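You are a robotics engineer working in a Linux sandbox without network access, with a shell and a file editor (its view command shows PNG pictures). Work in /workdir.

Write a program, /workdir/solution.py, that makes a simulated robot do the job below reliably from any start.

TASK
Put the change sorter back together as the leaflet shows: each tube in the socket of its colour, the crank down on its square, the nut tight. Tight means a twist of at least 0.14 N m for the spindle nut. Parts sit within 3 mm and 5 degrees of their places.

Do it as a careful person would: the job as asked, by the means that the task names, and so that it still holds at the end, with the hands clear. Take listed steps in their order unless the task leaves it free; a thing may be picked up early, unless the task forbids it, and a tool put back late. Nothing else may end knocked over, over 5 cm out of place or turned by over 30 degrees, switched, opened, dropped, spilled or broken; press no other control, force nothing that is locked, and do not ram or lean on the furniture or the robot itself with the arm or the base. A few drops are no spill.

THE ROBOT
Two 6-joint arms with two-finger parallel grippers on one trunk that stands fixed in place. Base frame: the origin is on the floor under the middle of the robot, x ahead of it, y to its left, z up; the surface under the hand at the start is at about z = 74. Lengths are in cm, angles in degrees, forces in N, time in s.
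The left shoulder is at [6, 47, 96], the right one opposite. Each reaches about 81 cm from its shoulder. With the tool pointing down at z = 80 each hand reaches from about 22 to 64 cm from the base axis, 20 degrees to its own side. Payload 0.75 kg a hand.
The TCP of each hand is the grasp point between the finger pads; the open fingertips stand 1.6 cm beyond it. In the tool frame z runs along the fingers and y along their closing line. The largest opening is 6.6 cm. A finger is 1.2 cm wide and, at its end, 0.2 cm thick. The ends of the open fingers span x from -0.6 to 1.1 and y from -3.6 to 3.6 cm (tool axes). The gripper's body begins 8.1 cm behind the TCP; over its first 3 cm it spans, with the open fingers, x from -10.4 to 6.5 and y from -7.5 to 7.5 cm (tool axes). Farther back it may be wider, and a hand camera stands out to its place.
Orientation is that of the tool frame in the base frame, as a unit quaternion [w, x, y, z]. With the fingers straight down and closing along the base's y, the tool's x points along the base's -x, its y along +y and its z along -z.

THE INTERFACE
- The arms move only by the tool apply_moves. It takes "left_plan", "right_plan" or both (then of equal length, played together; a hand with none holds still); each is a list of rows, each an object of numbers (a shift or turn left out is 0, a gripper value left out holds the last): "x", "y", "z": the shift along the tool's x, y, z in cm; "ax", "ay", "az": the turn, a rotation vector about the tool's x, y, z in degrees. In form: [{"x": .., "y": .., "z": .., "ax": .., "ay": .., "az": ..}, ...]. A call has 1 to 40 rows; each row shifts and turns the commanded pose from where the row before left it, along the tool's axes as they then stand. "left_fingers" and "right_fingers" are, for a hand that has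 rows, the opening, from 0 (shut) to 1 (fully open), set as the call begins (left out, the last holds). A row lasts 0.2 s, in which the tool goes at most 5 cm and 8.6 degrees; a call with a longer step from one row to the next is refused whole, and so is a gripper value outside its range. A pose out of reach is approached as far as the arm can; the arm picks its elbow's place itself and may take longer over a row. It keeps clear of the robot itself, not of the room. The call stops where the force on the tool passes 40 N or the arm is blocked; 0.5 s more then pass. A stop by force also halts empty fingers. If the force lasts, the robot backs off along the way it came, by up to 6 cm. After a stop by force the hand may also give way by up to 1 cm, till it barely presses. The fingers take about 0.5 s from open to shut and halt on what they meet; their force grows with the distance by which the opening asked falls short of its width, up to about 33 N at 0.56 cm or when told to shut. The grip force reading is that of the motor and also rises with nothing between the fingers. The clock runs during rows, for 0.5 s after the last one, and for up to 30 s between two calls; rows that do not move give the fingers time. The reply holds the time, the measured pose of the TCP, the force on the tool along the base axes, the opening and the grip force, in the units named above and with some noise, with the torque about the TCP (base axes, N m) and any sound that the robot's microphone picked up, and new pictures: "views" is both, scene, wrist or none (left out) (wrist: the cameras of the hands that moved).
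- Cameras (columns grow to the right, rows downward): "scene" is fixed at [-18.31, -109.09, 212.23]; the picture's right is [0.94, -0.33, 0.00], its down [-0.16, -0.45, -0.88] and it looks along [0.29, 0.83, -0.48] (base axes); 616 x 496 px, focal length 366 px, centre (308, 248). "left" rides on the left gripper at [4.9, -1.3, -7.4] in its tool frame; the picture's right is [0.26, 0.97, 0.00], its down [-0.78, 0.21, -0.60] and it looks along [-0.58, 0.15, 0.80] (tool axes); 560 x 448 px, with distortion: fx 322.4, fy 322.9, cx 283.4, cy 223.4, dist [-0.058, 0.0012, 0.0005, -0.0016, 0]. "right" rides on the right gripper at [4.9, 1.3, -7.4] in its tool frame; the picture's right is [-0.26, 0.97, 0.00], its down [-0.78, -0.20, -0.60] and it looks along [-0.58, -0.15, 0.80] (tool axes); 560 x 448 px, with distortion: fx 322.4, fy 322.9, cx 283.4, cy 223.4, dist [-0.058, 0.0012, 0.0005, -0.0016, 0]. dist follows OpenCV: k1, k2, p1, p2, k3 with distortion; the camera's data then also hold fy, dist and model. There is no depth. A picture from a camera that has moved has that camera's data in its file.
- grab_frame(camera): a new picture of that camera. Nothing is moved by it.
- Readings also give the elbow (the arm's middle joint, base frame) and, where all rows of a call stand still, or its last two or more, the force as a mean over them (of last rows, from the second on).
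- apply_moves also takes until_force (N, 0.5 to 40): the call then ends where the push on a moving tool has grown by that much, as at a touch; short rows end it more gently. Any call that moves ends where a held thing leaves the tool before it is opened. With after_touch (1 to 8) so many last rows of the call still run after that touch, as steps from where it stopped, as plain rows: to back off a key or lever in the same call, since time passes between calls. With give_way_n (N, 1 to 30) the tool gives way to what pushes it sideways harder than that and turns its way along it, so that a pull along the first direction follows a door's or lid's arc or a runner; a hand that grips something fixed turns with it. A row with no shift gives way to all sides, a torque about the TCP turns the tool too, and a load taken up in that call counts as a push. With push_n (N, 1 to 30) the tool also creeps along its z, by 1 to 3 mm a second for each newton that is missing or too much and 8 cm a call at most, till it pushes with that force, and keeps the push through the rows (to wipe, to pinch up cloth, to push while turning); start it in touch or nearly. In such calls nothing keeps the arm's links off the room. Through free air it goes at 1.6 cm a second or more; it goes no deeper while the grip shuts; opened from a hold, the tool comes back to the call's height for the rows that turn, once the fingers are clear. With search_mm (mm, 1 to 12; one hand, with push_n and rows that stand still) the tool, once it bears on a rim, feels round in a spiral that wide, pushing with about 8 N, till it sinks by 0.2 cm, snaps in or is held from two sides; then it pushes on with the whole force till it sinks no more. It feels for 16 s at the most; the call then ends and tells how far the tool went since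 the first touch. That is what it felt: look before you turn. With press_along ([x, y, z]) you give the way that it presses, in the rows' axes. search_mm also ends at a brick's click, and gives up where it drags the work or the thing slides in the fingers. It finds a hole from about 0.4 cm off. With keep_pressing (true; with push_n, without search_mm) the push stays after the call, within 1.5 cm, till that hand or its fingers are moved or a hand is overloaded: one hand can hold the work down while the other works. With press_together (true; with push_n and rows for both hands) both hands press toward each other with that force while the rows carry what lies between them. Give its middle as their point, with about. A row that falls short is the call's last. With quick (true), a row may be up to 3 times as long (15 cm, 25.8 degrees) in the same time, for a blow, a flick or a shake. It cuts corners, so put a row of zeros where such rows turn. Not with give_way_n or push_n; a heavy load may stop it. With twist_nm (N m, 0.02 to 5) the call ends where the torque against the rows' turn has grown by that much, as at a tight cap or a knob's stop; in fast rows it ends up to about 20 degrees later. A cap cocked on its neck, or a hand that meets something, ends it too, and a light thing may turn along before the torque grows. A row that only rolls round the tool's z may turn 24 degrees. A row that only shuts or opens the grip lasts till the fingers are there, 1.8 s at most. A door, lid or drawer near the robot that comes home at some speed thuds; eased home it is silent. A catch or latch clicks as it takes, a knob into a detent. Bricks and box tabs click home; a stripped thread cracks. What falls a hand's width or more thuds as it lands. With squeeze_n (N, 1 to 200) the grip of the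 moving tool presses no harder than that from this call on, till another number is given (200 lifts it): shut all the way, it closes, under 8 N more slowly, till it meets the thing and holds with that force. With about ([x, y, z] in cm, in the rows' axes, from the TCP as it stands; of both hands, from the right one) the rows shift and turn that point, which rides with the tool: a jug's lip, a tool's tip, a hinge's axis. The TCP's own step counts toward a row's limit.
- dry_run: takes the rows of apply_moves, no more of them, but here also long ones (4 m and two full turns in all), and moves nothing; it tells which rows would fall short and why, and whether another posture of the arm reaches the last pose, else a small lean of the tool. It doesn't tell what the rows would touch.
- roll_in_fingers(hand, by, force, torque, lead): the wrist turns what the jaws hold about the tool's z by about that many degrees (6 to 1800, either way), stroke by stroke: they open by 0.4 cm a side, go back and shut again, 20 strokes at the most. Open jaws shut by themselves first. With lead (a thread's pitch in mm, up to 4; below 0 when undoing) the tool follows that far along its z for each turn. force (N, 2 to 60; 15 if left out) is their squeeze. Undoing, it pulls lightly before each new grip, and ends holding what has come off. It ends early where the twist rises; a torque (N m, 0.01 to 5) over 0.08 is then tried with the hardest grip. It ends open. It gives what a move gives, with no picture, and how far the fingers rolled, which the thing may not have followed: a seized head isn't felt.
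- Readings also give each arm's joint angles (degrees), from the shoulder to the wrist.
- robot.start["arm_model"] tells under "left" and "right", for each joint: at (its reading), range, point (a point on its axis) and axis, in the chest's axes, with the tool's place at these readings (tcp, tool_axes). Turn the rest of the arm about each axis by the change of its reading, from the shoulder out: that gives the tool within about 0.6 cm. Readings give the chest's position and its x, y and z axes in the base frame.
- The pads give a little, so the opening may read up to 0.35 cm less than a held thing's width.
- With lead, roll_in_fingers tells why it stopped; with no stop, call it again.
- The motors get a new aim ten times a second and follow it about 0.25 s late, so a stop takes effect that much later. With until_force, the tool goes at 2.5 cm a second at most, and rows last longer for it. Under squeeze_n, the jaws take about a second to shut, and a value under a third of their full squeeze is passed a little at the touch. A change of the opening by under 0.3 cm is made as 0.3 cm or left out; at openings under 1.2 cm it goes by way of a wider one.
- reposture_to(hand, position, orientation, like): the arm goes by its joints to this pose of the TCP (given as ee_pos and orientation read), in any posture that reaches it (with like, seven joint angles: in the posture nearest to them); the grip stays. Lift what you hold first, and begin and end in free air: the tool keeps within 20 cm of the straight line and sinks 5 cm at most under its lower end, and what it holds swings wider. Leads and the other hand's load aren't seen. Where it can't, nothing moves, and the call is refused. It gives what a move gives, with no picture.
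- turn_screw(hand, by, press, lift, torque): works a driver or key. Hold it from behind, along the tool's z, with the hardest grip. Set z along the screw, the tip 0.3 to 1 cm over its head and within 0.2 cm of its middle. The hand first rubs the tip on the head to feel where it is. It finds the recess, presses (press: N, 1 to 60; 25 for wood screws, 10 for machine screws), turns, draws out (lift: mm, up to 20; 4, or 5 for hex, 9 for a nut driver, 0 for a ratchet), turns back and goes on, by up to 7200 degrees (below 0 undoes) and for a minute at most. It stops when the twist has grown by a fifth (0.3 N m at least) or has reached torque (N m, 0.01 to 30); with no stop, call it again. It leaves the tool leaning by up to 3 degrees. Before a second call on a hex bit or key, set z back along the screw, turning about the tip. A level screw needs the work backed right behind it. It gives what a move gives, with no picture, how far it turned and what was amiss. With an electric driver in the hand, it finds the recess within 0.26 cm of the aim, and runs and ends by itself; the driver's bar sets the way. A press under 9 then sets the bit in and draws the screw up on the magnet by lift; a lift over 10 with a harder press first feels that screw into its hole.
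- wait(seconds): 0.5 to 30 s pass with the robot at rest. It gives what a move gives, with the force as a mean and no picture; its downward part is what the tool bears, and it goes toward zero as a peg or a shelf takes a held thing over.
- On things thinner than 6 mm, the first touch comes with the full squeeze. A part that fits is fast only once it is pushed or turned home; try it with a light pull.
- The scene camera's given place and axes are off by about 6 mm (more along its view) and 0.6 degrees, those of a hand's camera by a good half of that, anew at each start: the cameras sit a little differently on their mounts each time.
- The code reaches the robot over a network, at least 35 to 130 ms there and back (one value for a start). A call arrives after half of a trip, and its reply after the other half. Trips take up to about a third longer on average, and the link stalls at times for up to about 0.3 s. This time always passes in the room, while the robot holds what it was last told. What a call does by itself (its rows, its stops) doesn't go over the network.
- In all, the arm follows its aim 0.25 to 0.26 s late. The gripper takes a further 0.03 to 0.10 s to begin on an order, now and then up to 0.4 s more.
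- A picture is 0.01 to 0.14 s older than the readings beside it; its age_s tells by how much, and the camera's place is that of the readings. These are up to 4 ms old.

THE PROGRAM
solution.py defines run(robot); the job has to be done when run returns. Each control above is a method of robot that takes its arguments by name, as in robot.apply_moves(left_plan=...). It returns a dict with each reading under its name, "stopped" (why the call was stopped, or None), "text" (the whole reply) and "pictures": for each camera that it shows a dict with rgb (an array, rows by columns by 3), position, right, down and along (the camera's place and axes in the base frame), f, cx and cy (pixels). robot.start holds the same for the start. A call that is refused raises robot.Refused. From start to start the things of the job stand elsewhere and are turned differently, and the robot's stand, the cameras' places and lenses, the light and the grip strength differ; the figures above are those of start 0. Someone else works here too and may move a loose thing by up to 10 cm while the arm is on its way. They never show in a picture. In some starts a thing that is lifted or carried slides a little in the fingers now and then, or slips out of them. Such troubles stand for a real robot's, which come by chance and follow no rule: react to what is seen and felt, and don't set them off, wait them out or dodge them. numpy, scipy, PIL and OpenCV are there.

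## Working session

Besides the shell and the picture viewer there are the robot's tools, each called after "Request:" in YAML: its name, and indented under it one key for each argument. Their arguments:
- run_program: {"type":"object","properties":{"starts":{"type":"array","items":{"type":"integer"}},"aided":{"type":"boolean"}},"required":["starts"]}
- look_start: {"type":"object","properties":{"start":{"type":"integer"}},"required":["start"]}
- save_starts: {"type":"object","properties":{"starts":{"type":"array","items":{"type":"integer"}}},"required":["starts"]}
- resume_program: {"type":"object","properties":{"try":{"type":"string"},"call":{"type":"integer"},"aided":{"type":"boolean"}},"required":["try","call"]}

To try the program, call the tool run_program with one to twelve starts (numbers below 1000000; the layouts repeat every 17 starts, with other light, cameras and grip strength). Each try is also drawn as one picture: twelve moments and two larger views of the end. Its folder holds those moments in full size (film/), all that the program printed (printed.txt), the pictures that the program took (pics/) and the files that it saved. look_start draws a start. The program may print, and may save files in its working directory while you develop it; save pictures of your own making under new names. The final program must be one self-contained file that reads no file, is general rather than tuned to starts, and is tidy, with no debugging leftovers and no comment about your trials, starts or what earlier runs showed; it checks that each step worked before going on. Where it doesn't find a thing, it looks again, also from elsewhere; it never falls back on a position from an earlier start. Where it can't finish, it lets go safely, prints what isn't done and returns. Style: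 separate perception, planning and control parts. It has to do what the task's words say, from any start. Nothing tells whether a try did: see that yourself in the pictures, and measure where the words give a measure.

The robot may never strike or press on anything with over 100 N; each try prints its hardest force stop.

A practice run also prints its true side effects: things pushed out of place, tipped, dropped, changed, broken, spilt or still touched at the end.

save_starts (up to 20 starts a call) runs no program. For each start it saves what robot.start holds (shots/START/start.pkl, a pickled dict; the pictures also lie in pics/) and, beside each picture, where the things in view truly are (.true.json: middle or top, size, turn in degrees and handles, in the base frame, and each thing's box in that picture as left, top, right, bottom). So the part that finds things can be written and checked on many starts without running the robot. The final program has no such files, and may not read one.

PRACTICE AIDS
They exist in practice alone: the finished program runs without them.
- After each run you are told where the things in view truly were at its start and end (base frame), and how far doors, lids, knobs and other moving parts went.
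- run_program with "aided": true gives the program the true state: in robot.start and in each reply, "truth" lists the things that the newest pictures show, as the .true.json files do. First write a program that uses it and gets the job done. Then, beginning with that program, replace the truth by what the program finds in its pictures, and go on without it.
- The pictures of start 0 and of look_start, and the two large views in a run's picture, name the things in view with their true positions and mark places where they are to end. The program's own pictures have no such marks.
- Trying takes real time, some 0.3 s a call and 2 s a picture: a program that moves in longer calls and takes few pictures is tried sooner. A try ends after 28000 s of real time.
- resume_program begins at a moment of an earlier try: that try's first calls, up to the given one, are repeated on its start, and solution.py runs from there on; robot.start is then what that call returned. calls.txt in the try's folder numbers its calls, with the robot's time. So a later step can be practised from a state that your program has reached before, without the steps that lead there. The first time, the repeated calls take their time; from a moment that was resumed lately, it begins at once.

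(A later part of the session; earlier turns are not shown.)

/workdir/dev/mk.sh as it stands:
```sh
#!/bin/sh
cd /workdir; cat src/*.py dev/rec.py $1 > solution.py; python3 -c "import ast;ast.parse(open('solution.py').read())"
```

```bash
cd /workdir; sh dev/mk.sh dev/e22.py && wc -l solution.py && cat src/j_assembly.py
```

```text
2859 solution.py


# =============================================================================
# Control: the steps of the job
# =============================================================================

class Assembly:
    """Takes each part to its seat, in the leaflet's order."""

    ATTEMPTS = 14
    SHIELD_TIPS = np.arange(-48, 49, 6)

    def __init__(self, bench):
        self.bench, self.world = bench, bench.world

    def prepare(self):
        for arm in self.bench.arms.values():
            arm.take_over()
        self.bench.look(*HANDS)
        self.bench.survey(least_views=6)
        self.bench.front = min(self.bench.points_on(name, 200)[:, 0].min() for name in PARTS)

    def is_seated(self, name, seat):
        """Whether a part is, as last seen, down on a seat all round."""
        if not (self.world.knows(name) and self.world.knows(seat.host)) or self.world.holders[name] in HANDS:
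            return False
        part, offset = PARTS[name], inverse(seat.pose) @ self.world.pose(name, seat.host)
        offset = shift(z=np.clip(-offset[2, 3], 0, seat.thread)) @ offset
        level = part.key[1][2]
        points = [(0, 0, level), *product(*zip(part.shape.low[:2], part.shape.high[:2]), [level])]
        moves = transform(offset, np.array(points)) - points
        return (np.abs(moves[:, 2]).max() < 0.4 and np.linalg.norm(moves[0]) < 0.5
                and abs(wrap(yaw_of(offset), seat.turns)) < 10)

    def plan(self, name):
        """The transfer that takes a part to its seat, or nearer to it."""
        bench, world, seat = self.bench, self.world, SEATS[name]
        part, pose, obstacles = PARTS[name], world.pose(name), bench.obstacles(without=[name])
        linkages, fallen = world.linkages.values(), lean_of(pose) > FALLEN
        any_way = part._replace(grasps=[*part.grasps, *part.righting.grasps])
        if name == 'disc':
            seat = looking_ahead(linkages, world.pose(seat.host), seat, PARTS['crank'], SEATS['crank'])
        task = pose, world.pose(seat.host), seat, obstacles
        if name == 'shield':
            task = linkages, any_way if fallen else part, *task, self.SHIELD_TIPS
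            direct = plan_transfer(*task)
            if direct.cost < 25:
                return direct
            best = cheapest([direct, plan_passing(*task)])
            if best.hand is None and fallen:
                return plan_transfer(*task[:3], world.pose('stand'), STAND_SEAT, *task[5:])
            return best
        direct = plan_transfer(linkages, part, *task)
        if direct.cost < 9 and not fallen:
            return direct
        detour = NO_TRANSFER if fallen else plan_relay(linkages, part, *task, bench.random)
        if detour.hand is None and (fallen or direct.hand is None):
            detour = plan_righting(linkages, any_way, pose, obstacles, bench.random)
        return detour if detour.cost + 3 * (not fallen) < direct.cost else direct

    def take_hold(self, name, transfer):
        """Shuts the fingers on a part; returns its pose in the hand."""
        bench, world, hand, grasp = self.bench, self.world, transfer.hand, transfer.grasp
        arm, linkage, holder = bench.arms[hand], world.linkages[hand], world.holders[name]
        note('pick', name, hand, transfer.cost, 'lean %.0f tip %.0f' % (180 - lean_of(grasp.pose), transfer.tip), transfer.seat and transfer.seat.host)

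        def taken():
            return world.pose(name) @ transfer.offset @ tipping(grasp, transfer.tip)

        def tool(back):
            return taken() @ grasp.pose @ shift(z=-back)

        postures = linkage.solve(np.array([tool(APPROACH), tool(0)]))
        if holder not in HANDS:
            bench.make_way(hand, postures)
        if not bench.travel(hand, postures[0], grasp.opening, holder not in HANDS):
            raise Trouble(f'no way to the {name}')
        if name not in bench.look(hand):
            bench.vision.misses[name] += 1
            raise Trouble(f'the {name} is not where it was')
        if np.isinf(station_costs(linkage, [grasp], taken()[None], LIFT, bench.obstacles(without=[name]), leeway=0.2)):
            raise Trouble(f'the {name} has been moved')
        bench.glide(hand, tool(3.5))
        bench.look(hand)
        if bench.vision.misses[name]:
            raise Trouble(f'the {name} is not where it was')
        bench.settle(hand, tool(1.0), 0.15, tries=2)
        bench.glide(hand, tool(0), 0.4, learn=False)
        miss = pose_twist(inverse(world.pose(hand)) @ tool(0)) * [1, 0, 1, 0, 1, 0]
        if transfer.tip:
            if lean_of(world.pose(name)) > FALLEN:
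                arm.shut(10)
            x, y, z = ((world.pose(name) @ transfer.offset - taken()) @ grasp.hinge)[:3, 3]
            bench.glide(hand, shift(x, y, max(z, 0)) @ tool(0), 0.5, learn=False)
        arm.shut()
        note('grip', name, arm.opening, grasp.width, miss)
        if not max(grasp.width - 0.6, 0.08) < arm.opening < grasp.width + 0.35:
            bench.vision.misses[name] += 1
            raise Trouble(f'the fingers missed the {name}')
        return twist_pose(miss) @ inverse(grasp.pose)

    def pick(self, name, transfer):
        """Takes hold of a part and lifts it clear."""
        bench, world, hand, grasp = self.bench, self.world, transfer.hand, transfer.grasp
        holder = world.holders[name]
        world.put(name, hand, self.take_hold(name, transfer), 0)
        pivot = adjoint(shift(*grasp.pose[:3, 3]))
        world.loosen(name, world.play(name, 0.15, 0.04) + pivot @ covariance(0, (0, 0, PARTS[name].swivel)) @ pivot.T)
        if holder in HANDS:
            bench.arms[holder].set_fingers(grasp.opening)
            bench.back_off(holder)
        else:
            way = world.pose(name) @ grasp.hinge if transfer.tip else np.eye(4)
            bench.glide(hand, shift(*LIFT * way[:3, 2]) @ world.pose(hand), 1.0)
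        bench.look(hand)

    def pass_on(self, name, meeting, transfer):
        """Holds a part out at this pose, where the other hand takes it."""
        giver = self.world.holders[name]
        if not self.bench.travel(giver, self.world.linkages[giver].solve(meeting @ self.world.pose(giver, name))):
            raise Trouble(f'no way to pass the {name} on')
        self.bench.look(giver)
        self.pick(name, transfer)

    def deliver(self, name, seat):
        """Takes a held part to a seat; if its grasp is no good for that, back to the table."""
        delivery = Delivery(self.bench, name, seat)
        if np.isinf(delivery.cost):
            delivery = Delivery(self.bench, name, self.parking(name))
        delivery.approach()
        checkpoint('hover ' + name)
        try:
            delivery.insert()
        except Trouble as trouble:
            note('trouble in seat', trouble)
            if self.grips(delivery.hand, name):
                delivery.rise_to(rise_over(delivery.seat))
                raise
        delivery.release()
        self.confirm(delivery)

    def confirm(self, delivery):
        """Looks, if need be from several sides, whether a part has gone into its place."""
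        bench, name = self.bench, delivery.name
        seen = name in bench.look(*delivery.cameras)
        for hand in (delivery.hand, OTHER_HAND[delivery.hand], delivery.hand):
            note('released', name, seen, pose_twist(delivery.offset()), self.is_seated(name, delivery.seat))
            if seen and (delivery.seat.host == 'table' or self.is_seated(name, delivery.seat)):
                return
            delivery.expect(0.5)
            seen = bench.inspect(hand, name)
        if not seen:
            bench.vision.lose(name)

    def parking(self, name):
        """A seat where a held part can be left."""
        if name == 'shield':
            return STAND_SEAT
        part, obstacles = PARTS[name], self.bench.obstacles(without=[name])
        seats = table_seats(part, (*part.righting.tilts, *part.righting.sides), obstacles, self.bench.random, 20)
        linkage = self.world.linkages[self.world.holders[name]]
        parked = plan_set_down(linkage, grasp_on(self.world, name), seats, obstacles)
        if np.isinf(parked.cost):
            raise Trouble(f'no room to set the {name} down')
        return parked.seat

    def grips(self, hand, name):
        thinnest = min(grasp.width for grasp in (*PARTS[name].grasps, *PARTS[name].righting.grasps))
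        return self.bench.arms[hand].opening > max(thinnest - 0.6, 0.08)

    def recover(self):
        """Brings the hands, and what is known of them, back to a safe state."""
        bench, world = self.bench, self.world
        for hand, arm in bench.arms.items():
            arm.hold()
            for name in bench.held(hand):
                if not self.grips(hand, name):
                    bench.vision.lose(name)
            room = bench.obstacles().arm_clearance(world.linkages[hand], arm.joints, bench.carried(hand))
            if room < 1.5 and not bench.held(hand):
                arm.set_fingers(min(arm.opening + 1.0, FULL_OPENING))
                bench.back_off(hand)

    def drag(self, drag):
        """Draws the base along by one of its posts."""
        bench, world, hand = self.bench, self.world, drag.transfer.hand
        bench.make_way(hand, world.linkages[hand].solve(drag.places @ drag.transfer.grasp.pose))
        self.take_hold('base', drag.transfer)
        grip = world.pose(hand, 'base')
        try:
            if gap(world.pose('base'), drag.places[0])[0] > 0.8:
                raise Trouble('the base has been moved')
            tools = world.pose('base') @ inverse(drag.places[0]) @ drag.places @ grip
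            bench.arms[hand].follow(bench.reach(hand, tools), learn=False)
            note('dragged', pose_twist(inverse(tools[-1]) @ world.pose(hand)), bench.arms[hand].reply[hand + '_force'])
            bench.glide(hand, world.pose(hand), learn=False)
        finally:
            world.put('base', 'table', upright(world.pose(hand) @ inverse(grip)), on_table(1.0, 5))
            bench.arms[hand].set_fingers(drag.transfer.grasp.opening)
            bench.back_off(hand)
        if not bench.inspect(hand, 'base'):
            bench.vision.lose('base')
        note('base', world.knows('base') and pose_twist(inverse(drag.places[-1]) @ world.pose('base')))

    def clear_away(self, name, places):
        """Moves a part to a spot on the table that the base does not pass on its way through these places."""
        obstacles = self.bench.obstacles(without=[name])
        # Hung under the table, the base takes up the spots and hinders no hand.
        obstacles.bodies += [(PARTS['base'].shape, place @ DOWN) for place in places[::-3]]
        transfer = plan_righting(self.world.linkages.values(), PARTS[name], self.world.pose(name),
                                 obstacles, self.bench.random)
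        if transfer.hand is None:
            raise Trouble(f'no room for the {name}')
        self.pick(name, transfer)
        self.deliver(name, transfer.seat)

    def face_base(self):
        """Draws the base nearer and round if it faces away, with its sockets out of reach."""
        bench, world = self.bench, self.world
        for _ in range(self.ATTEMPTS):
            try:
                for name in bench.held('left') + bench.held('right'):
                    self.deliver(name, self.parking(name))
                bench.survey()
                note('facing', world.pose('base')[:2, 3], yaw_of(world.pose('base')), facing_to_spare(world.pose('base')))
                if facing_to_spare(world.pose('base')) > 0:
                    return
                loose = {name: world.pose(name) for name in SEATS if name != 'shield'}
                drag = plan_drag(world.linkages.values(), world.pose('base'), loose,
                                 bench.obstacles(without=['base', *loose]))
                if drag.places is None:
                    return
                if drag.blockers:
                    self.clear_away(drag.blockers[0], drag.places)
                else:
                    self.drag(drag)
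            except Trouble as trouble:
                print(f'While moving the base: {trouble}.')
                note('trouble', trouble)
                self.recover()

    def fit(self, name):
        """Works on a part, from wherever it is found to be, until it is seen in its seat."""
        bench, world, seat = self.bench, self.world, SEATS[name]
        for _ in range(self.ATTEMPTS):
            try:
                bench.survey()
                if self.is_seated(name, SEATS[name]):
                    world.hand_over(name, SEATS[name].host, 0)
                    if SEATS[name].thread:
                        Tightening(bench).run()
                    bench.vision.fitted[name] = world.pose(name, 'base')
                    return
                if world.holders[name] not in HANDS:
                    transfer = self.plan(name)
                    if transfer.hand is None:
                        bench.inspect('left' if world.pose(name)[1, 3] > 0 else 'right', name)
                        raise Trouble('there is no grasp for it')
                    seat = transfer.seat
                    self.pick(name, transfer)
                    if transfer.passing:
                        self.pass_on(name, *transfer.passing)
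                self.deliver(name, seat)
            except Trouble as trouble:
                print(f'While fitting the {name}: {trouble}.')
                note('trouble', trouble)
                self.recover()
        raise Defeat(f'the {name} could not be fitted')

    def centre_crank(self):
        """Puts the crank square on the disc again if it has been turned since it was fitted."""
        turned = yaw_of(inverse(self.bench.vision.fitted['crank']) @ self.world.pose('crank', 'base'))
        note('crank turned', turned)
        for _ in range(3 if abs(turned) > 2 else 0):
            try:
                self.bench.survey()
                return Centring(self.bench).run()
            except Trouble as trouble:
                print(f'While centring the crank: {trouble}.')
                self.recover()

    def withdraw(self):
        """Sets down what the hands still hold, and takes them clear of the work."""
        self.bench.wary = False
        for _ in range(3):
            try:
                self.recover()
                for hand in HANDS:
                    for name in self.bench.held(hand):
                        self.deliver(name, self.parking(name))
                if all([self.bench.rest(hand) for hand in HANDS]):
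                    return
            except Trouble as trouble:
                print(f'While clearing the hands: {trouble}.')

    def run(self):
        """Does the job as far as it can; returns the parts that are not fitted."""
        pending = list(SEATS)
        try:
            self.prepare()
            checkpoint('surveyed')
            self.face_base()
            pending[:len(TUBES)] = plan_order(self.world.linkages.values(), self.world.pose('base'))
            for name in list(pending):
                self.fit(name)
                pending.remove(name)
                checkpoint('done ' + name)
            self.centre_crank()
            for hand in HANDS:
                self.bench.inspect(hand, 'base')
        except (Trouble, Defeat) as reason:
            print(f'Stopped: {reason}.')
        self.withdraw()
        return [name for name, seat in SEATS.items()
                if name in pending or self.bench.vision.misses[name] > 2 or not self.is_seated(name, seat)]


def run(robot):
    undone = Assembly(Workbench(robot)).run()
    print('Not done: ' + ', '.join(undone) + '.' if undone else 'The change sorter is together and its nut is tight.')
```

```bash
cd /workdir; cat src/d_world.py
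```

```text
# =============================================================================
# Perception: where the hands and the parts truly are
# =============================================================================

TABLE_LEVEL = 74.0
WORK_AREA = np.array([[16, -56], [86, 62]])
TABLE_SPOTS = np.array([(x, y, 0) for x in np.arange(19, 83, 3.0) for y in np.arange(-52, 58, 3.0)])


def covariance(lengths, angles):
    """Covariance of a twist with these standard deviations."""
    return np.diag(np.r_[np.broadcast_to(lengths, 3), np.radians(np.broadcast_to(angles, 3))] ** 2)


def on_table(length, angle, pose=np.eye(4)):
    """Covariance of a part at this pose that may slide and turn on the table."""
    tilt = 0.05 if is_standing(pose) else 3
    carry = np.kron(np.eye(2), pose[:3, :3].T)
    return carry @ covariance((length, length, tilt / 20), (tilt, tilt, angle)) @ carry.T


def upright(pose):
    """The pose stood upright at z = 0."""
    return shift(*pose[:2, 3]) @ turn('z', yaw_of(pose))


def is_standing(pose):
    """Whether a part at this pose over the table stands on it as it should."""
    return lean_of(pose) < 5 and abs(pose[2, 3]) < 0.2


class World:
    """A Kalman filter over the errors of both arms and the poses of the parts.

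    Each pose is kept in the frame of its holder: the table, a hand or another part.
    """

    OFFSETS = np.array([1.3, 0.6, 0.6, 2.7, 2.2, 3.2])
    GIVE = np.array([0, 0.4, 0.6, 0.3, 0.3, 0])
    FLEX = np.array([0.1, 0.1, 0.12, 0.15, 0.15, 0.15])
    FLEX_TRAVEL = 40.0
    MODEL_ERROR = covariance(0.012, 0.12)
    TIP_ERROR = covariance((1.0, 1.0, 0.25), 90)       # how far the TCP is from where it is read

    def __init__(self, start):
        cameras = [hand + ' camera' for hand in HANDS]
        sizes = {**dict.fromkeys(HANDS, 18), **dict.fromkeys(['table', *cameras, *PARTS], 6)}
        ends = np.cumsum(list(sizes.values()))
        self.slots = {name: slice(end - size, end) for (name, size), end in zip(sizes.items(), ends)}
        self.spread = np.zeros((ends[-1],) * 2)
        self.linkages = {hand: Linkage(hand) for hand in HANDS}
        self.holders, self.poses, self.joints, self.openings = {}, {}, {}, {}
        self.put('table', None, shift(z=TABLE_LEVEL), covariance((0, 0, 0.3), 0))
        for hand, camera in zip(HANDS, cameras):
            self.put(camera, hand, CAMERA_MOUNT[hand], covariance(0.25, 0.4))
            self.joints[hand] = read_joints(hand, start)
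            self._block(hand)[:] = np.diag(np.r_[self.OFFSETS, self.GIVE, self.FLEX] ** 2)
            self.observe(None, hand, self.pose(hand), np.linalg.inv(self.TIP_ERROR))
        self.read(start)

    def _block(self, name):
        return self.spread[self.slots[name], self.slots[name]]

    def _map(self, name, rows):
        """Makes the errors of one name this linear function of all the errors."""
        change = np.eye(len(self.spread))
        change[self.slots[name]] = rows
        self.spread = change @ self.spread @ change.T

    def read(self, reply):
        """Takes in the readings of a reply."""
        for hand in HANDS:
            joints = read_joints(hand, reply)
            kept = np.exp(-np.abs(joints - self.joints[hand]).max() / self.FLEX_TRAVEL)
            self.linkages[hand].errors[2] *= kept
            self._map(hand, np.eye(len(self.spread))[self.slots[hand]] * np.repeat([1, 1, kept], 6)[:, None])
            self._block(hand)[12:, 12:] += np.diag(self.FLEX ** 2) * (1 - kept ** 2)
            self.joints[hand], self.openings[hand] = joints, reply[hand + '_gripper_width']

    def locate(self, name):
        """A pose in the base frame, and the twist there that each of the errors gives it."""
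        motion = np.zeros((6, len(self.spread)))
        if name is None:
            return np.eye(4), motion
        if name in HANDS:
            frames, pose = self.linkages[name].chain(self.joints[name])
            twists = joint_twists(frames)
            motion[:, self.slots[name]] = np.hstack([twists, twists * joint_loads(self.joints[name]), twists])
        else:
            holder, motion = self.locate(self.holders[name])
            pose = holder @ self.poses[name]
            motion[:, self.slots[name]] = adjoint(pose)
        return pose, motion

    def between(self, frame, name):
        """A pose in the frame of another, and the twist in its own axes that each error gives it."""
        (origin, origin_motion), (pose, motion) = self.locate(frame), self.locate(name)
        return inverse(origin) @ pose, adjoint(inverse(pose)) @ (motion - origin_motion)

    def pose(self, name, frame=None):
        return self.between(frame, name)[0]

    def doubt(self, name, frame=None):
        """Covariance of a pose in the frame of another."""
        motion = self.between(frame, name)[1]
        return motion @ self.spread @ motion.T

    def knows(self, name):
        """Whether the place of a thing, and of all that holds it, is known."""
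        return name is None or name in HANDS or (name in self.holders and self.knows(self.holders[name]))

    def parts(self):
        return [name for name in PARTS if self.knows(name)]

    def put(self, name, holder, pose, spread):
        self.holders[name], self.poses[name] = holder, pose
        self._map(name, 0)
        self._block(name)[:] = spread

    def forget(self, name):
        del self.holders[name], self.poses[name]

    def loosen(self, name, spread):
        self._block(name)[:] += spread

    def play(self, name, slide, give=0.0):
        """Covariance of how a held part slides and swings on the pads, and how they give."""
        carry = adjoint(inverse(self.poses[name]) @ shift(z=0.7))
        return carry @ covariance((slide, give, slide), (10 * give, 25 * slide, 10 * give)) @ carry.T

    def hand_over(self, name, holder, spread):
        """Gives a part, where it is, to another holder."""
        self.poses[name], motion = self.between(holder, name)
        self.holders[name] = holder
        self._map(name, motion)
        self.loosen(name, spread)

    def observe(self, frame, name, pose, information, gradient=0):
        """Takes in what is known of a pose in the frame of another."""
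        total, identity = np.zeros(len(self.spread)), np.eye(len(self.spread))
        for _ in range(3):
            estimate, motion = self.between(frame, name)
            pull = motion.T @ (gradient - information @ pose_twist(inverse(pose) @ estimate))
            damping = np.linalg.inv(identity + self.spread @ motion.T @ information @ motion)
            step = damping @ (self.spread @ pull - total)
            total += step
            for hand in HANDS:
                self.linkages[hand].errors += step[self.slots[hand]].reshape(3, 6)
            for body in self.poses:
                self.poses[body] = self.poses[body] @ twist_pose(step[self.slots[body]])
        spread = damping @ self.spread
        self.spread = (spread + spread.T) / 2

    def take_in(self, hand, name, sighting):
        """Takes in a sighting by a hand's camera, trusting it no more than the models deserve."""
        share = np.linalg.inv(np.eye(6) + sighting.information @ self.MODEL_ERROR)
        self.observe(hand + ' camera', name, sighting.pose, share @ sighting.information, share @ sighting.gradient)

    def balls(self, hand):
        """Centres and radii of balls that cover an arm, without its fingers."""
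        return self.linkages[hand].balls(self.joints[hand], BODY_BALLS)


def is_good(seen):
    return seen is not None and seen.edges > 0.42 and seen.colours > np.interp(seen.edges, [0.45, 0.6], [0.5, 0.25])


def is_bad(seen):
    if seen.shown < 0.55:
        return seen.shown > 0.3 and seen.edges < 0.25
    return seen.edges < 0.4 or (seen.edges < 0.55 and seen.colours < 0.25)


def worth_of(seen):
    return seen.edges * seen.colours * seen.shown ** 0.3


def in_line_with(shape, pose, bodies):
    """Those of the bodies, in a camera's frame, that may hide some of a body at this pose."""
    middle, chosen = transform(pose, shape.centre[None])[0], []
    for body, place in bodies:
        centre = transform(place, body.centre[None])[0]
        nearest = middle * np.clip(centre @ middle / (middle @ middle), 0, 1)
        if np.linalg.norm(centre - nearest) < shape.radius + body.radius:
            chosen.append((body, place))
    return chosen


class Search:
    """Seeks a lost part in any pose, on the table or on other things, in pictures from different places."""

    # camera: its pose over the table; rays: to the patches of the part's key colour; areas: theirs, at 1 cm;
    # channels: how blue the bare table looks, the saturation and the brightness, each by a telling difference.
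    View = namedtuple('View', 'picture camera rays areas channels')
    # host: what holds the part, if it has fallen into a seat, else the table.
    Fit = namedtuple('Fit', 'worth pose host sure')
    CAMERA_ERROR, GUESS_ERROR = covariance(0.12, 0.3), covariance(0.3, 4)

    def __init__(self, world, name, random):
        self.world, self.part, self.random = world, PARTS[name], random
        self.seats = [SEATS[name], STAND_SEAT] if name == 'shield' else [SEATS[name]]
        self.origin = self.focus = transform(world.pose(name, 'table'), self.part.shape.centre[None])[0]
        self.views, self.bodies, self.leads = [], [], []
        rolls = range(0, 360 if self.part.symmetry == 360 else 181, 30)
        pitches = (0, -22, 22) if self.part.symmetry > 90 else (0,)
        self.turns = np.array([turn('z', yaw) @ turn('y', pitch) @ turn('x', roll)
                               for yaw, pitch, roll in product(range(0, 360, 20), pitches, rolls)])

    def likely_places(self, count):
        """Points over the table, round and under the focus, at which to look for the part."""
        return np.c_[self.random.normal(self.focus[:2], 4.5, (count, 2)),
                     self.random.uniform(1, self.focus[2] + 2, count)]

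    def others(self, view, pose):
        """The known parts that may hide the lost one at this pose, in the camera's frame."""
        table = inverse(view.camera)
        return in_line_with(self.part.shape, table @ pose, [(shape, table @ place) for shape, place in self.bodies])

    def room(self, points):
        """Least distance from the points to the table and to the known parts."""
        return min(points[:, 2].min(),
                   *(shape.distance(transform(inverse(pose), points)).min() for shape, pose in self.bodies))

    def view_of(self, picture):
        camera = self.world.pose(picture.hand + ' camera', 'table')
        bare = np.isinf(picture.cover).astype(np.uint8)
        for shape, pose in self.bodies:
            points = transform(inverse(camera) @ pose, shape.samples)
            if unit(points)[:, 2].max() > 0.55:
                cv2.fillConvexPoly(bare, cv2.convexHull(picture.lens.project(points).astype(np.int32)), 0)
        bare = cv2.erode(bare, np.ones((7, 7), np.uint8))
        middles, areas = (np.concatenate([column[:6] for column in columns]) for columns in
                          zip(picture.blobs(self.part.key[0]), picture.blobs(self.part.key[0], bare)))
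        red, green, blue = cv2.split(cv2.GaussianBlur(picture.image, (0, 0), 1.5))
        channels = cv2.merge([np.where(bare, (blue - red) / (red + green + blue + 1e-3), np.nan) / 0.012,
                              picture.hsv[..., 1] / 0.06, np.log(picture.hsv[..., 2] + 0.02) / 0.5])
        return self.View(picture, camera, unit(picture.lens.rays(middles)) @ camera[:3, :3].T,
                         areas / picture.lens.focal.prod(), channels)

    def seeds(self):
        """Points, with their covariances, at which the newest rays cross earlier ones; the likeliest first."""
        new, slack, crossings = self.views[0], self.part.key[2] + 0.2, []
        for old in self.views[1:]:
            eyes = np.array([new.camera[:3, 3], old.camera[:3, 3]])
            for i, j in product(range(len(new.rays)), range(len(old.rays))):
                rays = np.array([new.rays[i], old.rays[j]])
                across = np.eye(3) - rays[:, None] * rays[:, :, None]
                doubt = np.linalg.pinv(across.sum(0))
                point = doubt @ np.einsum('kij,kj->i', across, eyes)
                miss = np.linalg.norm(across[0] @ (point - eyes[0]))
                shares = np.array([new.areas[i], old.areas[j]]) * ((point - eyes) ** 2).sum(1) / self.part.patch
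                if (rays[0] @ rays[1] < 0.98 and miss < 1.5 * slack and -2 < point[2] < 24 and shares.max() > 0.1
                        and (point[:2] > WORK_AREA[0] - 5).all() and (point[:2] < WORK_AREA[1] + 5).all()):
                    cost = (miss / slack + np.abs(np.log(shares)).mean() + abs(self.room(point[None]) - 1.5) / 3
                            + np.linalg.norm((point - self.origin)[:2]) / 12)
                    crossings.append((cost, point, doubt * slack ** 2))
        seeds = []
        for _, point, doubt in sorted(crossings, key=lambda crossing: crossing[0]):
            if all(np.linalg.norm(point - other) > 2 * slack for other, _ in seeds):
                seeds.append((point, doubt))
        return seeds[:3]

    def marks_worth(self, view, pose):
        """How well a picture shows the marks of the part at this pose; below 0 if they are lacking."""
        lens, pose, worth = view.picture.lens, inverse(view.camera) @ pose, 0
        for channel, higher, lower, normals in self.part.marks:
            points = transform(pose, np.array([higher, lower]))
            shown = (((unit(inverse(pose)[:3, 3] - higher) * normals).sum(1) > 0.4)
                     & lens.sees(points, view.picture.cover).all(0))
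            first, second = sample(view.channels, lens.project(points))[..., channel]
            worth += 0.3 * np.nansum(np.clip(first - second - 0.25, -1, 1)[shown]) / max(shown.sum(), 4)
        return worth

    def guesses(self, point, doubt):
        """The poses about a seed, with their covariances, that best match the newest picture."""
        shape, key, view = self.part.shape, shift(*self.part.key[1]), self.views[0]
        poses = shift(*point) @ self.turns @ inverse(key)
        lowest = transform(poses, shape.samples)[..., 2].min(1)
        guesses = []
        for pose in poses[lowest > -0.2 * shape.radius - 1.5 * doubt[2, 2] ** 0.5]:
            spread = covariance(0, 9)
            spread[:3, :3] = pose[:3, :3].T @ doubt @ pose[:3, :3]
            spread = adjoint(key) @ spread @ adjoint(key).T
            near, score = seek_outline(shape, inverse(view.camera) @ pose, spread, view.picture,
                                       self.others(view, pose), self.random)
            guesses.append((score + self.marks_worth(view, view.camera @ near), view.camera @ near, spread))
        return [guess[1:] for guess in sorted(guesses, key=lambda guess: -guess[0])[:16]]

    def refine(self, pose, spread, homes):
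        """Fits a guess to all the pictures, twice over."""
        shape = self.part.shape
        for widening in (1, 0.3):
            doubt, sightings = widening * spread, []
            for view in self.views[::-1]:
                expected, doubt = inverse(view.camera) @ pose, doubt + self.CAMERA_ERROR
                others = self.others(view, pose)
                near, score = seek_outline(shape, expected, doubt, view.picture, others, self.random)
                seen = fit_outline(shape, near, expected, doubt, view.picture, others) if np.isfinite(score) else None
                sightings += [seen] if seen else []
                if is_good(seen):
                    pose, doubt = view.camera @ seen.pose, np.linalg.inv(np.linalg.inv(doubt) + seen.information)
        marks = sum(self.marks_worth(view, pose) for view in self.views)
        worths = np.array([worth_of(seen) for seen in sightings if is_good(seen)])
        host = next((host for host, home in homes.items()
                     if gap(home, pose)[0] < 0.5 and lean_of(pose) < 8), 'table')
        marked = marks > 0.08 or not self.part.marks or host != 'table'
        sure = (worths > 0.36).sum() >= 2 if marked else marks >= 0 and (worths > 0.55).sum() >= 3
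        self.log.append((marks, sightings))
        return self.Fit(marks + sum(map(worth_of, sightings)) + 0.03 * pose[2, 2], pose, host,
                        sure and not any(map(is_bad, sightings)))

    def add(self, picture):
        """Takes in a picture; returns the fit of the part, once it is sure."""
        world = self.world
        self.bodies = [(PARTS[name].shape, world.pose(name, 'table')) for name in world.parts()]
        self.views = [self.view_of(picture), *self.views[:2]]
        homes = {seat.host: world.pose(seat.host, 'table') @ seat.pose for seat in self.seats if world.knows(seat.host)}
        guesses = [(pose, self.GUESS_ERROR) for pose in (*homes.values(), *self.leads)]
        guesses += [guess for seed in self.seeds() for guess in self.guesses(*seed)]
        self.log = []
        fits = [self.refine(*guess, homes) for guess in guesses]
        self.log = list(zip(fits, self.log))
        fits = [fit for fit in sorted(fits, key=lambda fit: -fit.worth)
                if fit.worth > 0.7 and abs(self.room(transform(fit.pose, self.part.shape.edges[:, :3]))) < 0.5]
        self.leads = [fit.pose for fit in fits[:3]]
        self.focus = transform(fits[0].pose, self.part.shape.centre[None])[0] if fits else self.origin
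        return fits[0] if fits and fits[0].sure else None


class Vision:
    """Finds the parts in the hand cameras' pictures and keeps the world up to date."""

    def __init__(self, world, start):
        self.world = world
        self.lenses = {hand: Lens(start['pictures'][hand]) for hand in HANDS}
        self.greys = {hand: [] for hand in HANDS}
        self.misses = dict.fromkeys(PARTS, 0)
        self.last_poses = {'base': shift(45, 0, TABLE_LEVEL)}
        self.searches = {}
        self.fitted = {}        # the parts that are done, with the poses on the base in which they were left
        self.random = np.random.default_rng(0)
        world.put('shield', 'stand', STAND_SEAT.pose, covariance((0.3, 0.05, 0.03), (2, 0.3, 0.5)))
        self.log = []

    def develop(self, hand, data):
        """The picture that a hand's camera has just taken, by the table's colour in its first ones."""
        lens, rgb, greys, cover = self.lenses[hand], data['rgb'], self.greys[hand], self.cover(hand)
        if len(greys) < 5:
            spots = transform(self.world.pose('table', hand + ' camera'), TABLE_SPOTS[TABLE_SPOTS[:, 0] < 68])
            spots = spots[lens.sees(spots, cover) & (np.linalg.norm(spots, axis=1) > 25)]
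            if len(spots) > 35:
                greys.append(np.median(sample(cv2.blur(rgb, (5, 5)), lens.project(spots)[None])[0], 0))
        return Picture(hand, lens, rgb, np.median(greys or rgb[np.isinf(cover)], 0), cover)

    def cover(self, hand):
        """Depth of the robot at each pixel of a hand's camera."""
        world, camera = self.world, hand + ' camera'
        centres, radii = world.balls(OTHER_HAND[hand])
        return self.lenses[hand].cover([(world.pose(each, camera), world.openings[each]) for each in HANDS], 3,
                                       zip(transform(inverse(world.pose(camera)), centres), radii))

    def calibrate(self, picture):
        """Finds how the camera sits on its hand from the empty fingers."""
        world, hand = self.world, picture.hand
        fingers, expected = Fingers(world.openings[hand]), world.pose(hand, hand + ' camera')
        spread = world.doubt(hand, hand + ' camera') + World.MODEL_ERROR
        picture.cover = np.full_like(picture.cover, np.inf)
        pose, _ = seek_outline(fingers, expected, spread, picture, (), self.random)
        sighting = fit_outline(fingers, pose, expected, spread, picture, (), (12, 6, 3))
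        if sighting and sighting.edges > 0.5:
            world.take_in(hand, hand, sighting)
        picture.cover = self.cover(hand)

    def others(self, picture, name, pose):
        """The parts that may hide some of a part at this pose, in the camera's frame."""
        world = self.world
        places = {other: world.pose(other, picture.hand + ' camera') for other in world.parts() if other != name}
        places.update({other: pose @ world.poses[other] for other in world.poses if world.holders[other] == name})
        return in_line_with(PARTS[name].shape, pose, [(PARTS[other].shape, place) for other, place in places.items()])

    def sight(self, picture, name, slack=0):
        """Fits a known part to the picture, near where it is thought to be."""
        camera, shape = picture.hand + ' camera', PARTS[name].shape
        expected = self.world.pose(name, camera)
        spread = self.world.doubt(name, camera) + 4 * World.MODEL_ERROR + slack
        others = self.others(picture, name, expected)
        pose, score = seek_outline(shape, expected, spread, picture, others, self.random)
        return fit_outline(shape, pose, expected, spread, picture, others) if np.isfinite(score) else None

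    def track(self, picture, name):
        """Follows a part; tells if it is where it should be, or None if the picture cannot tell."""
        world = self.world
        if np.linalg.norm(world.pose(name, picture.hand + ' camera')[:3, 3]) > 62:
            return None
        seen = self.sight(picture, name)
        if seen is None or seen.shown < 0.12:
            return None
        if name not in self.fitted and (seen.edges < 0.58 or not is_good(seen)):
            holder = world.holders[name]
            slack = (world.play(name, 0.3, 0.03) if holder in HANDS else
                     on_table(0.8, 6, world.poses[name]) if holder == 'table' else covariance(0.35, 5))
            loose = self.sight(picture, name, slack)
            if is_good(loose) and loose.shown > 0.3 and loose.edges > seen.edges + 0.09:
                world.loosen(name, slack)
                seen = loose
        self.log.append((picture.hand, name, seen))
        if is_good(seen):
            world.take_in(picture.hand, name, seen)
            return True
        return False if is_bad(seen) else None

    def seeds(self, picture, name, level):
        """Places at this level over the table, not yet taken, at which the picture shows a part's key colour."""
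        world, colour = self.world, PARTS[name].key[0]
        camera = world.pose(picture.hand + ' camera', 'table')
        middles, areas = picture.blobs(colour)
        rays = picture.lens.rays(middles) @ camera[:3, :3].T
        depths = (level - camera[2, 3]) / np.minimum(rays[:, 2], -1e-3)
        places = camera[:3, 3] + depths[:, None] * rays
        shares = areas * (depths / picture.lens.focal[0]) ** 2 / PARTS[name].patch
        usable = ((depths < 70) & (shares > 0.15) & (shares < 3.5)
                  & ((places[:, :2] > WORK_AREA[0]) & (places[:, :2] < WORK_AREA[1])).all(1))
        for other in world.parts():
            if other != name:
                local, shape = transform(world.pose('table', other), places), PARTS[other].shape
                usable &= ((local < shape.low - 0.3) | (local > shape.high + 0.3))[:, :2].any(1)
        return places[usable][:4]

    def guesses(self, picture, name):
        """Poses on the table near which a part may stand; one that was lost may not have moved."""
        part, key = PARTS[name], np.array(PARTS[name].key[1])
        for place, yaw in product(self.seeds(picture, name, key[2]), range(0, part.symmetry, 20)):
            yield shift(*place) @ turn('z', yaw) @ shift(*-key)
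        if name in self.last_poses:
            yield upright(self.last_poses[name])

    def discover(self, picture, name):
        """The best sighting of a part anywhere on the table."""
        part, camera = PARTS[name], picture.hand + ' camera'
        table, table_doubt = self.world.pose('table', camera), self.world.doubt('table', camera)
        key, slack, guesses = shift(*part.key[1]), part.key[2], []
        for guess in self.guesses(picture, name):
            carry, ray = adjoint(inverse(guess)), unit(inverse(table @ guess @ key)[:3, 3])
            free = carry @ table_doubt @ carry.T + on_table(30, 9, guess)
            across = (np.eye(3) - np.outer(ray, ray)) @ adjoint(inverse(key))[:3] / slack
            spread = np.linalg.inv(np.linalg.inv(free) + across.T @ across)
            others = self.others(picture, name, table @ guess)
            guesses.append((*seek_outline(part.shape, table @ guess, spread, picture, others, self.random),
                            spread, others))
        sightings = []
        for pose, _, spread, others in sorted(guesses, key=lambda guess: -guess[1])[:3]:
            pose, _ = seek_outline(part.shape, pose, spread / 3, picture, others, self.random)
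            sightings.append(fit_outline(part.shape, pose, pose, spread, picture, others))
        return max(filter(None, sightings), key=worth_of, default=None)

    def find(self, picture, name):
        """Seeks a part anywhere on the table; tells if it was found."""
        world, seen = self.world, self.discover(picture, name)
        shown, colours = (0.4, 0.5) if name == 'base' else (0.8, 0.7)
        if not is_good(seen) or seen.shown < shown or seen.colours < colours:
            return False
        world.put(name, 'table', upright(world.pose(picture.hand + ' camera', 'table') @ seen.pose), on_table(20, 30))
        world.take_in(picture.hand, name, seen)
        return True

    def retrieve(self, picture, name):
        """Goes on with the search for a lost part; tells if it was found."""
        fit = self.searches[name].add(picture)
        if fit:
            if fit.host == 'table' and is_standing(fit.pose):
                self.world.put(name, 'table', upright(fit.pose), on_table(0.3, 3))
            else:
                self.world.put(name, fit.host, self.world.pose('table', fit.host) @ fit.pose, covariance(0.2, 2.5))
            del self.searches[name]
            note('found', name, fit.host, fit.pose[:3, 3], 'z', fit.pose[:3, 2], 'yaw', yaw_of(fit.pose), fit.worth)
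        return bool(fit)

    def lose(self, name):
        """Forgets where a part is; one that can be picked up may have come to lie in any pose."""
        note('lose', name)
        world = self.world
        poses = {each: world.pose(each) for each in world.parts()}
        if name in SEATS:
            self.searches[name] = Search(world, name, self.random)
        world.forget(name)
        self.last_poses.update({each: pose for each, pose in poses.items() if not world.knows(each)})
        self.misses[name] = 0

    def update(self, pictures):
        """Follows the known parts and seeks the missing ones; returns the names of those seen."""
        world, verdicts = self.world, {}
        for picture in pictures:
            for name in PARTS:
                if world.knows(name):
                    verdicts.setdefault(name, []).append(self.track(picture, name))
                elif name not in (*world.poses, *self.searches) and (name == 'base' or world.knows('base')):
                    verdicts.setdefault(name, []).append(self.find(picture, name) or None)
            for name in list(self.searches) if world.knows('base') else ():
                verdicts.setdefault(name, []).append(self.retrieve(picture, name) or None)
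        if 'rail' in self.fitted and any(verdicts.get('rail', ())):
            for name in ('base', *TUBES):       # the rail shows where these are, which it largely hides
                verdicts[name].append(True)
        for name, verdict in verdicts.items():
            self.misses[name] = 0 if any(verdict) else self.misses[name] + verdict.count(False)
        return {name for name, verdict in verdicts.items() if any(verdict)}
```

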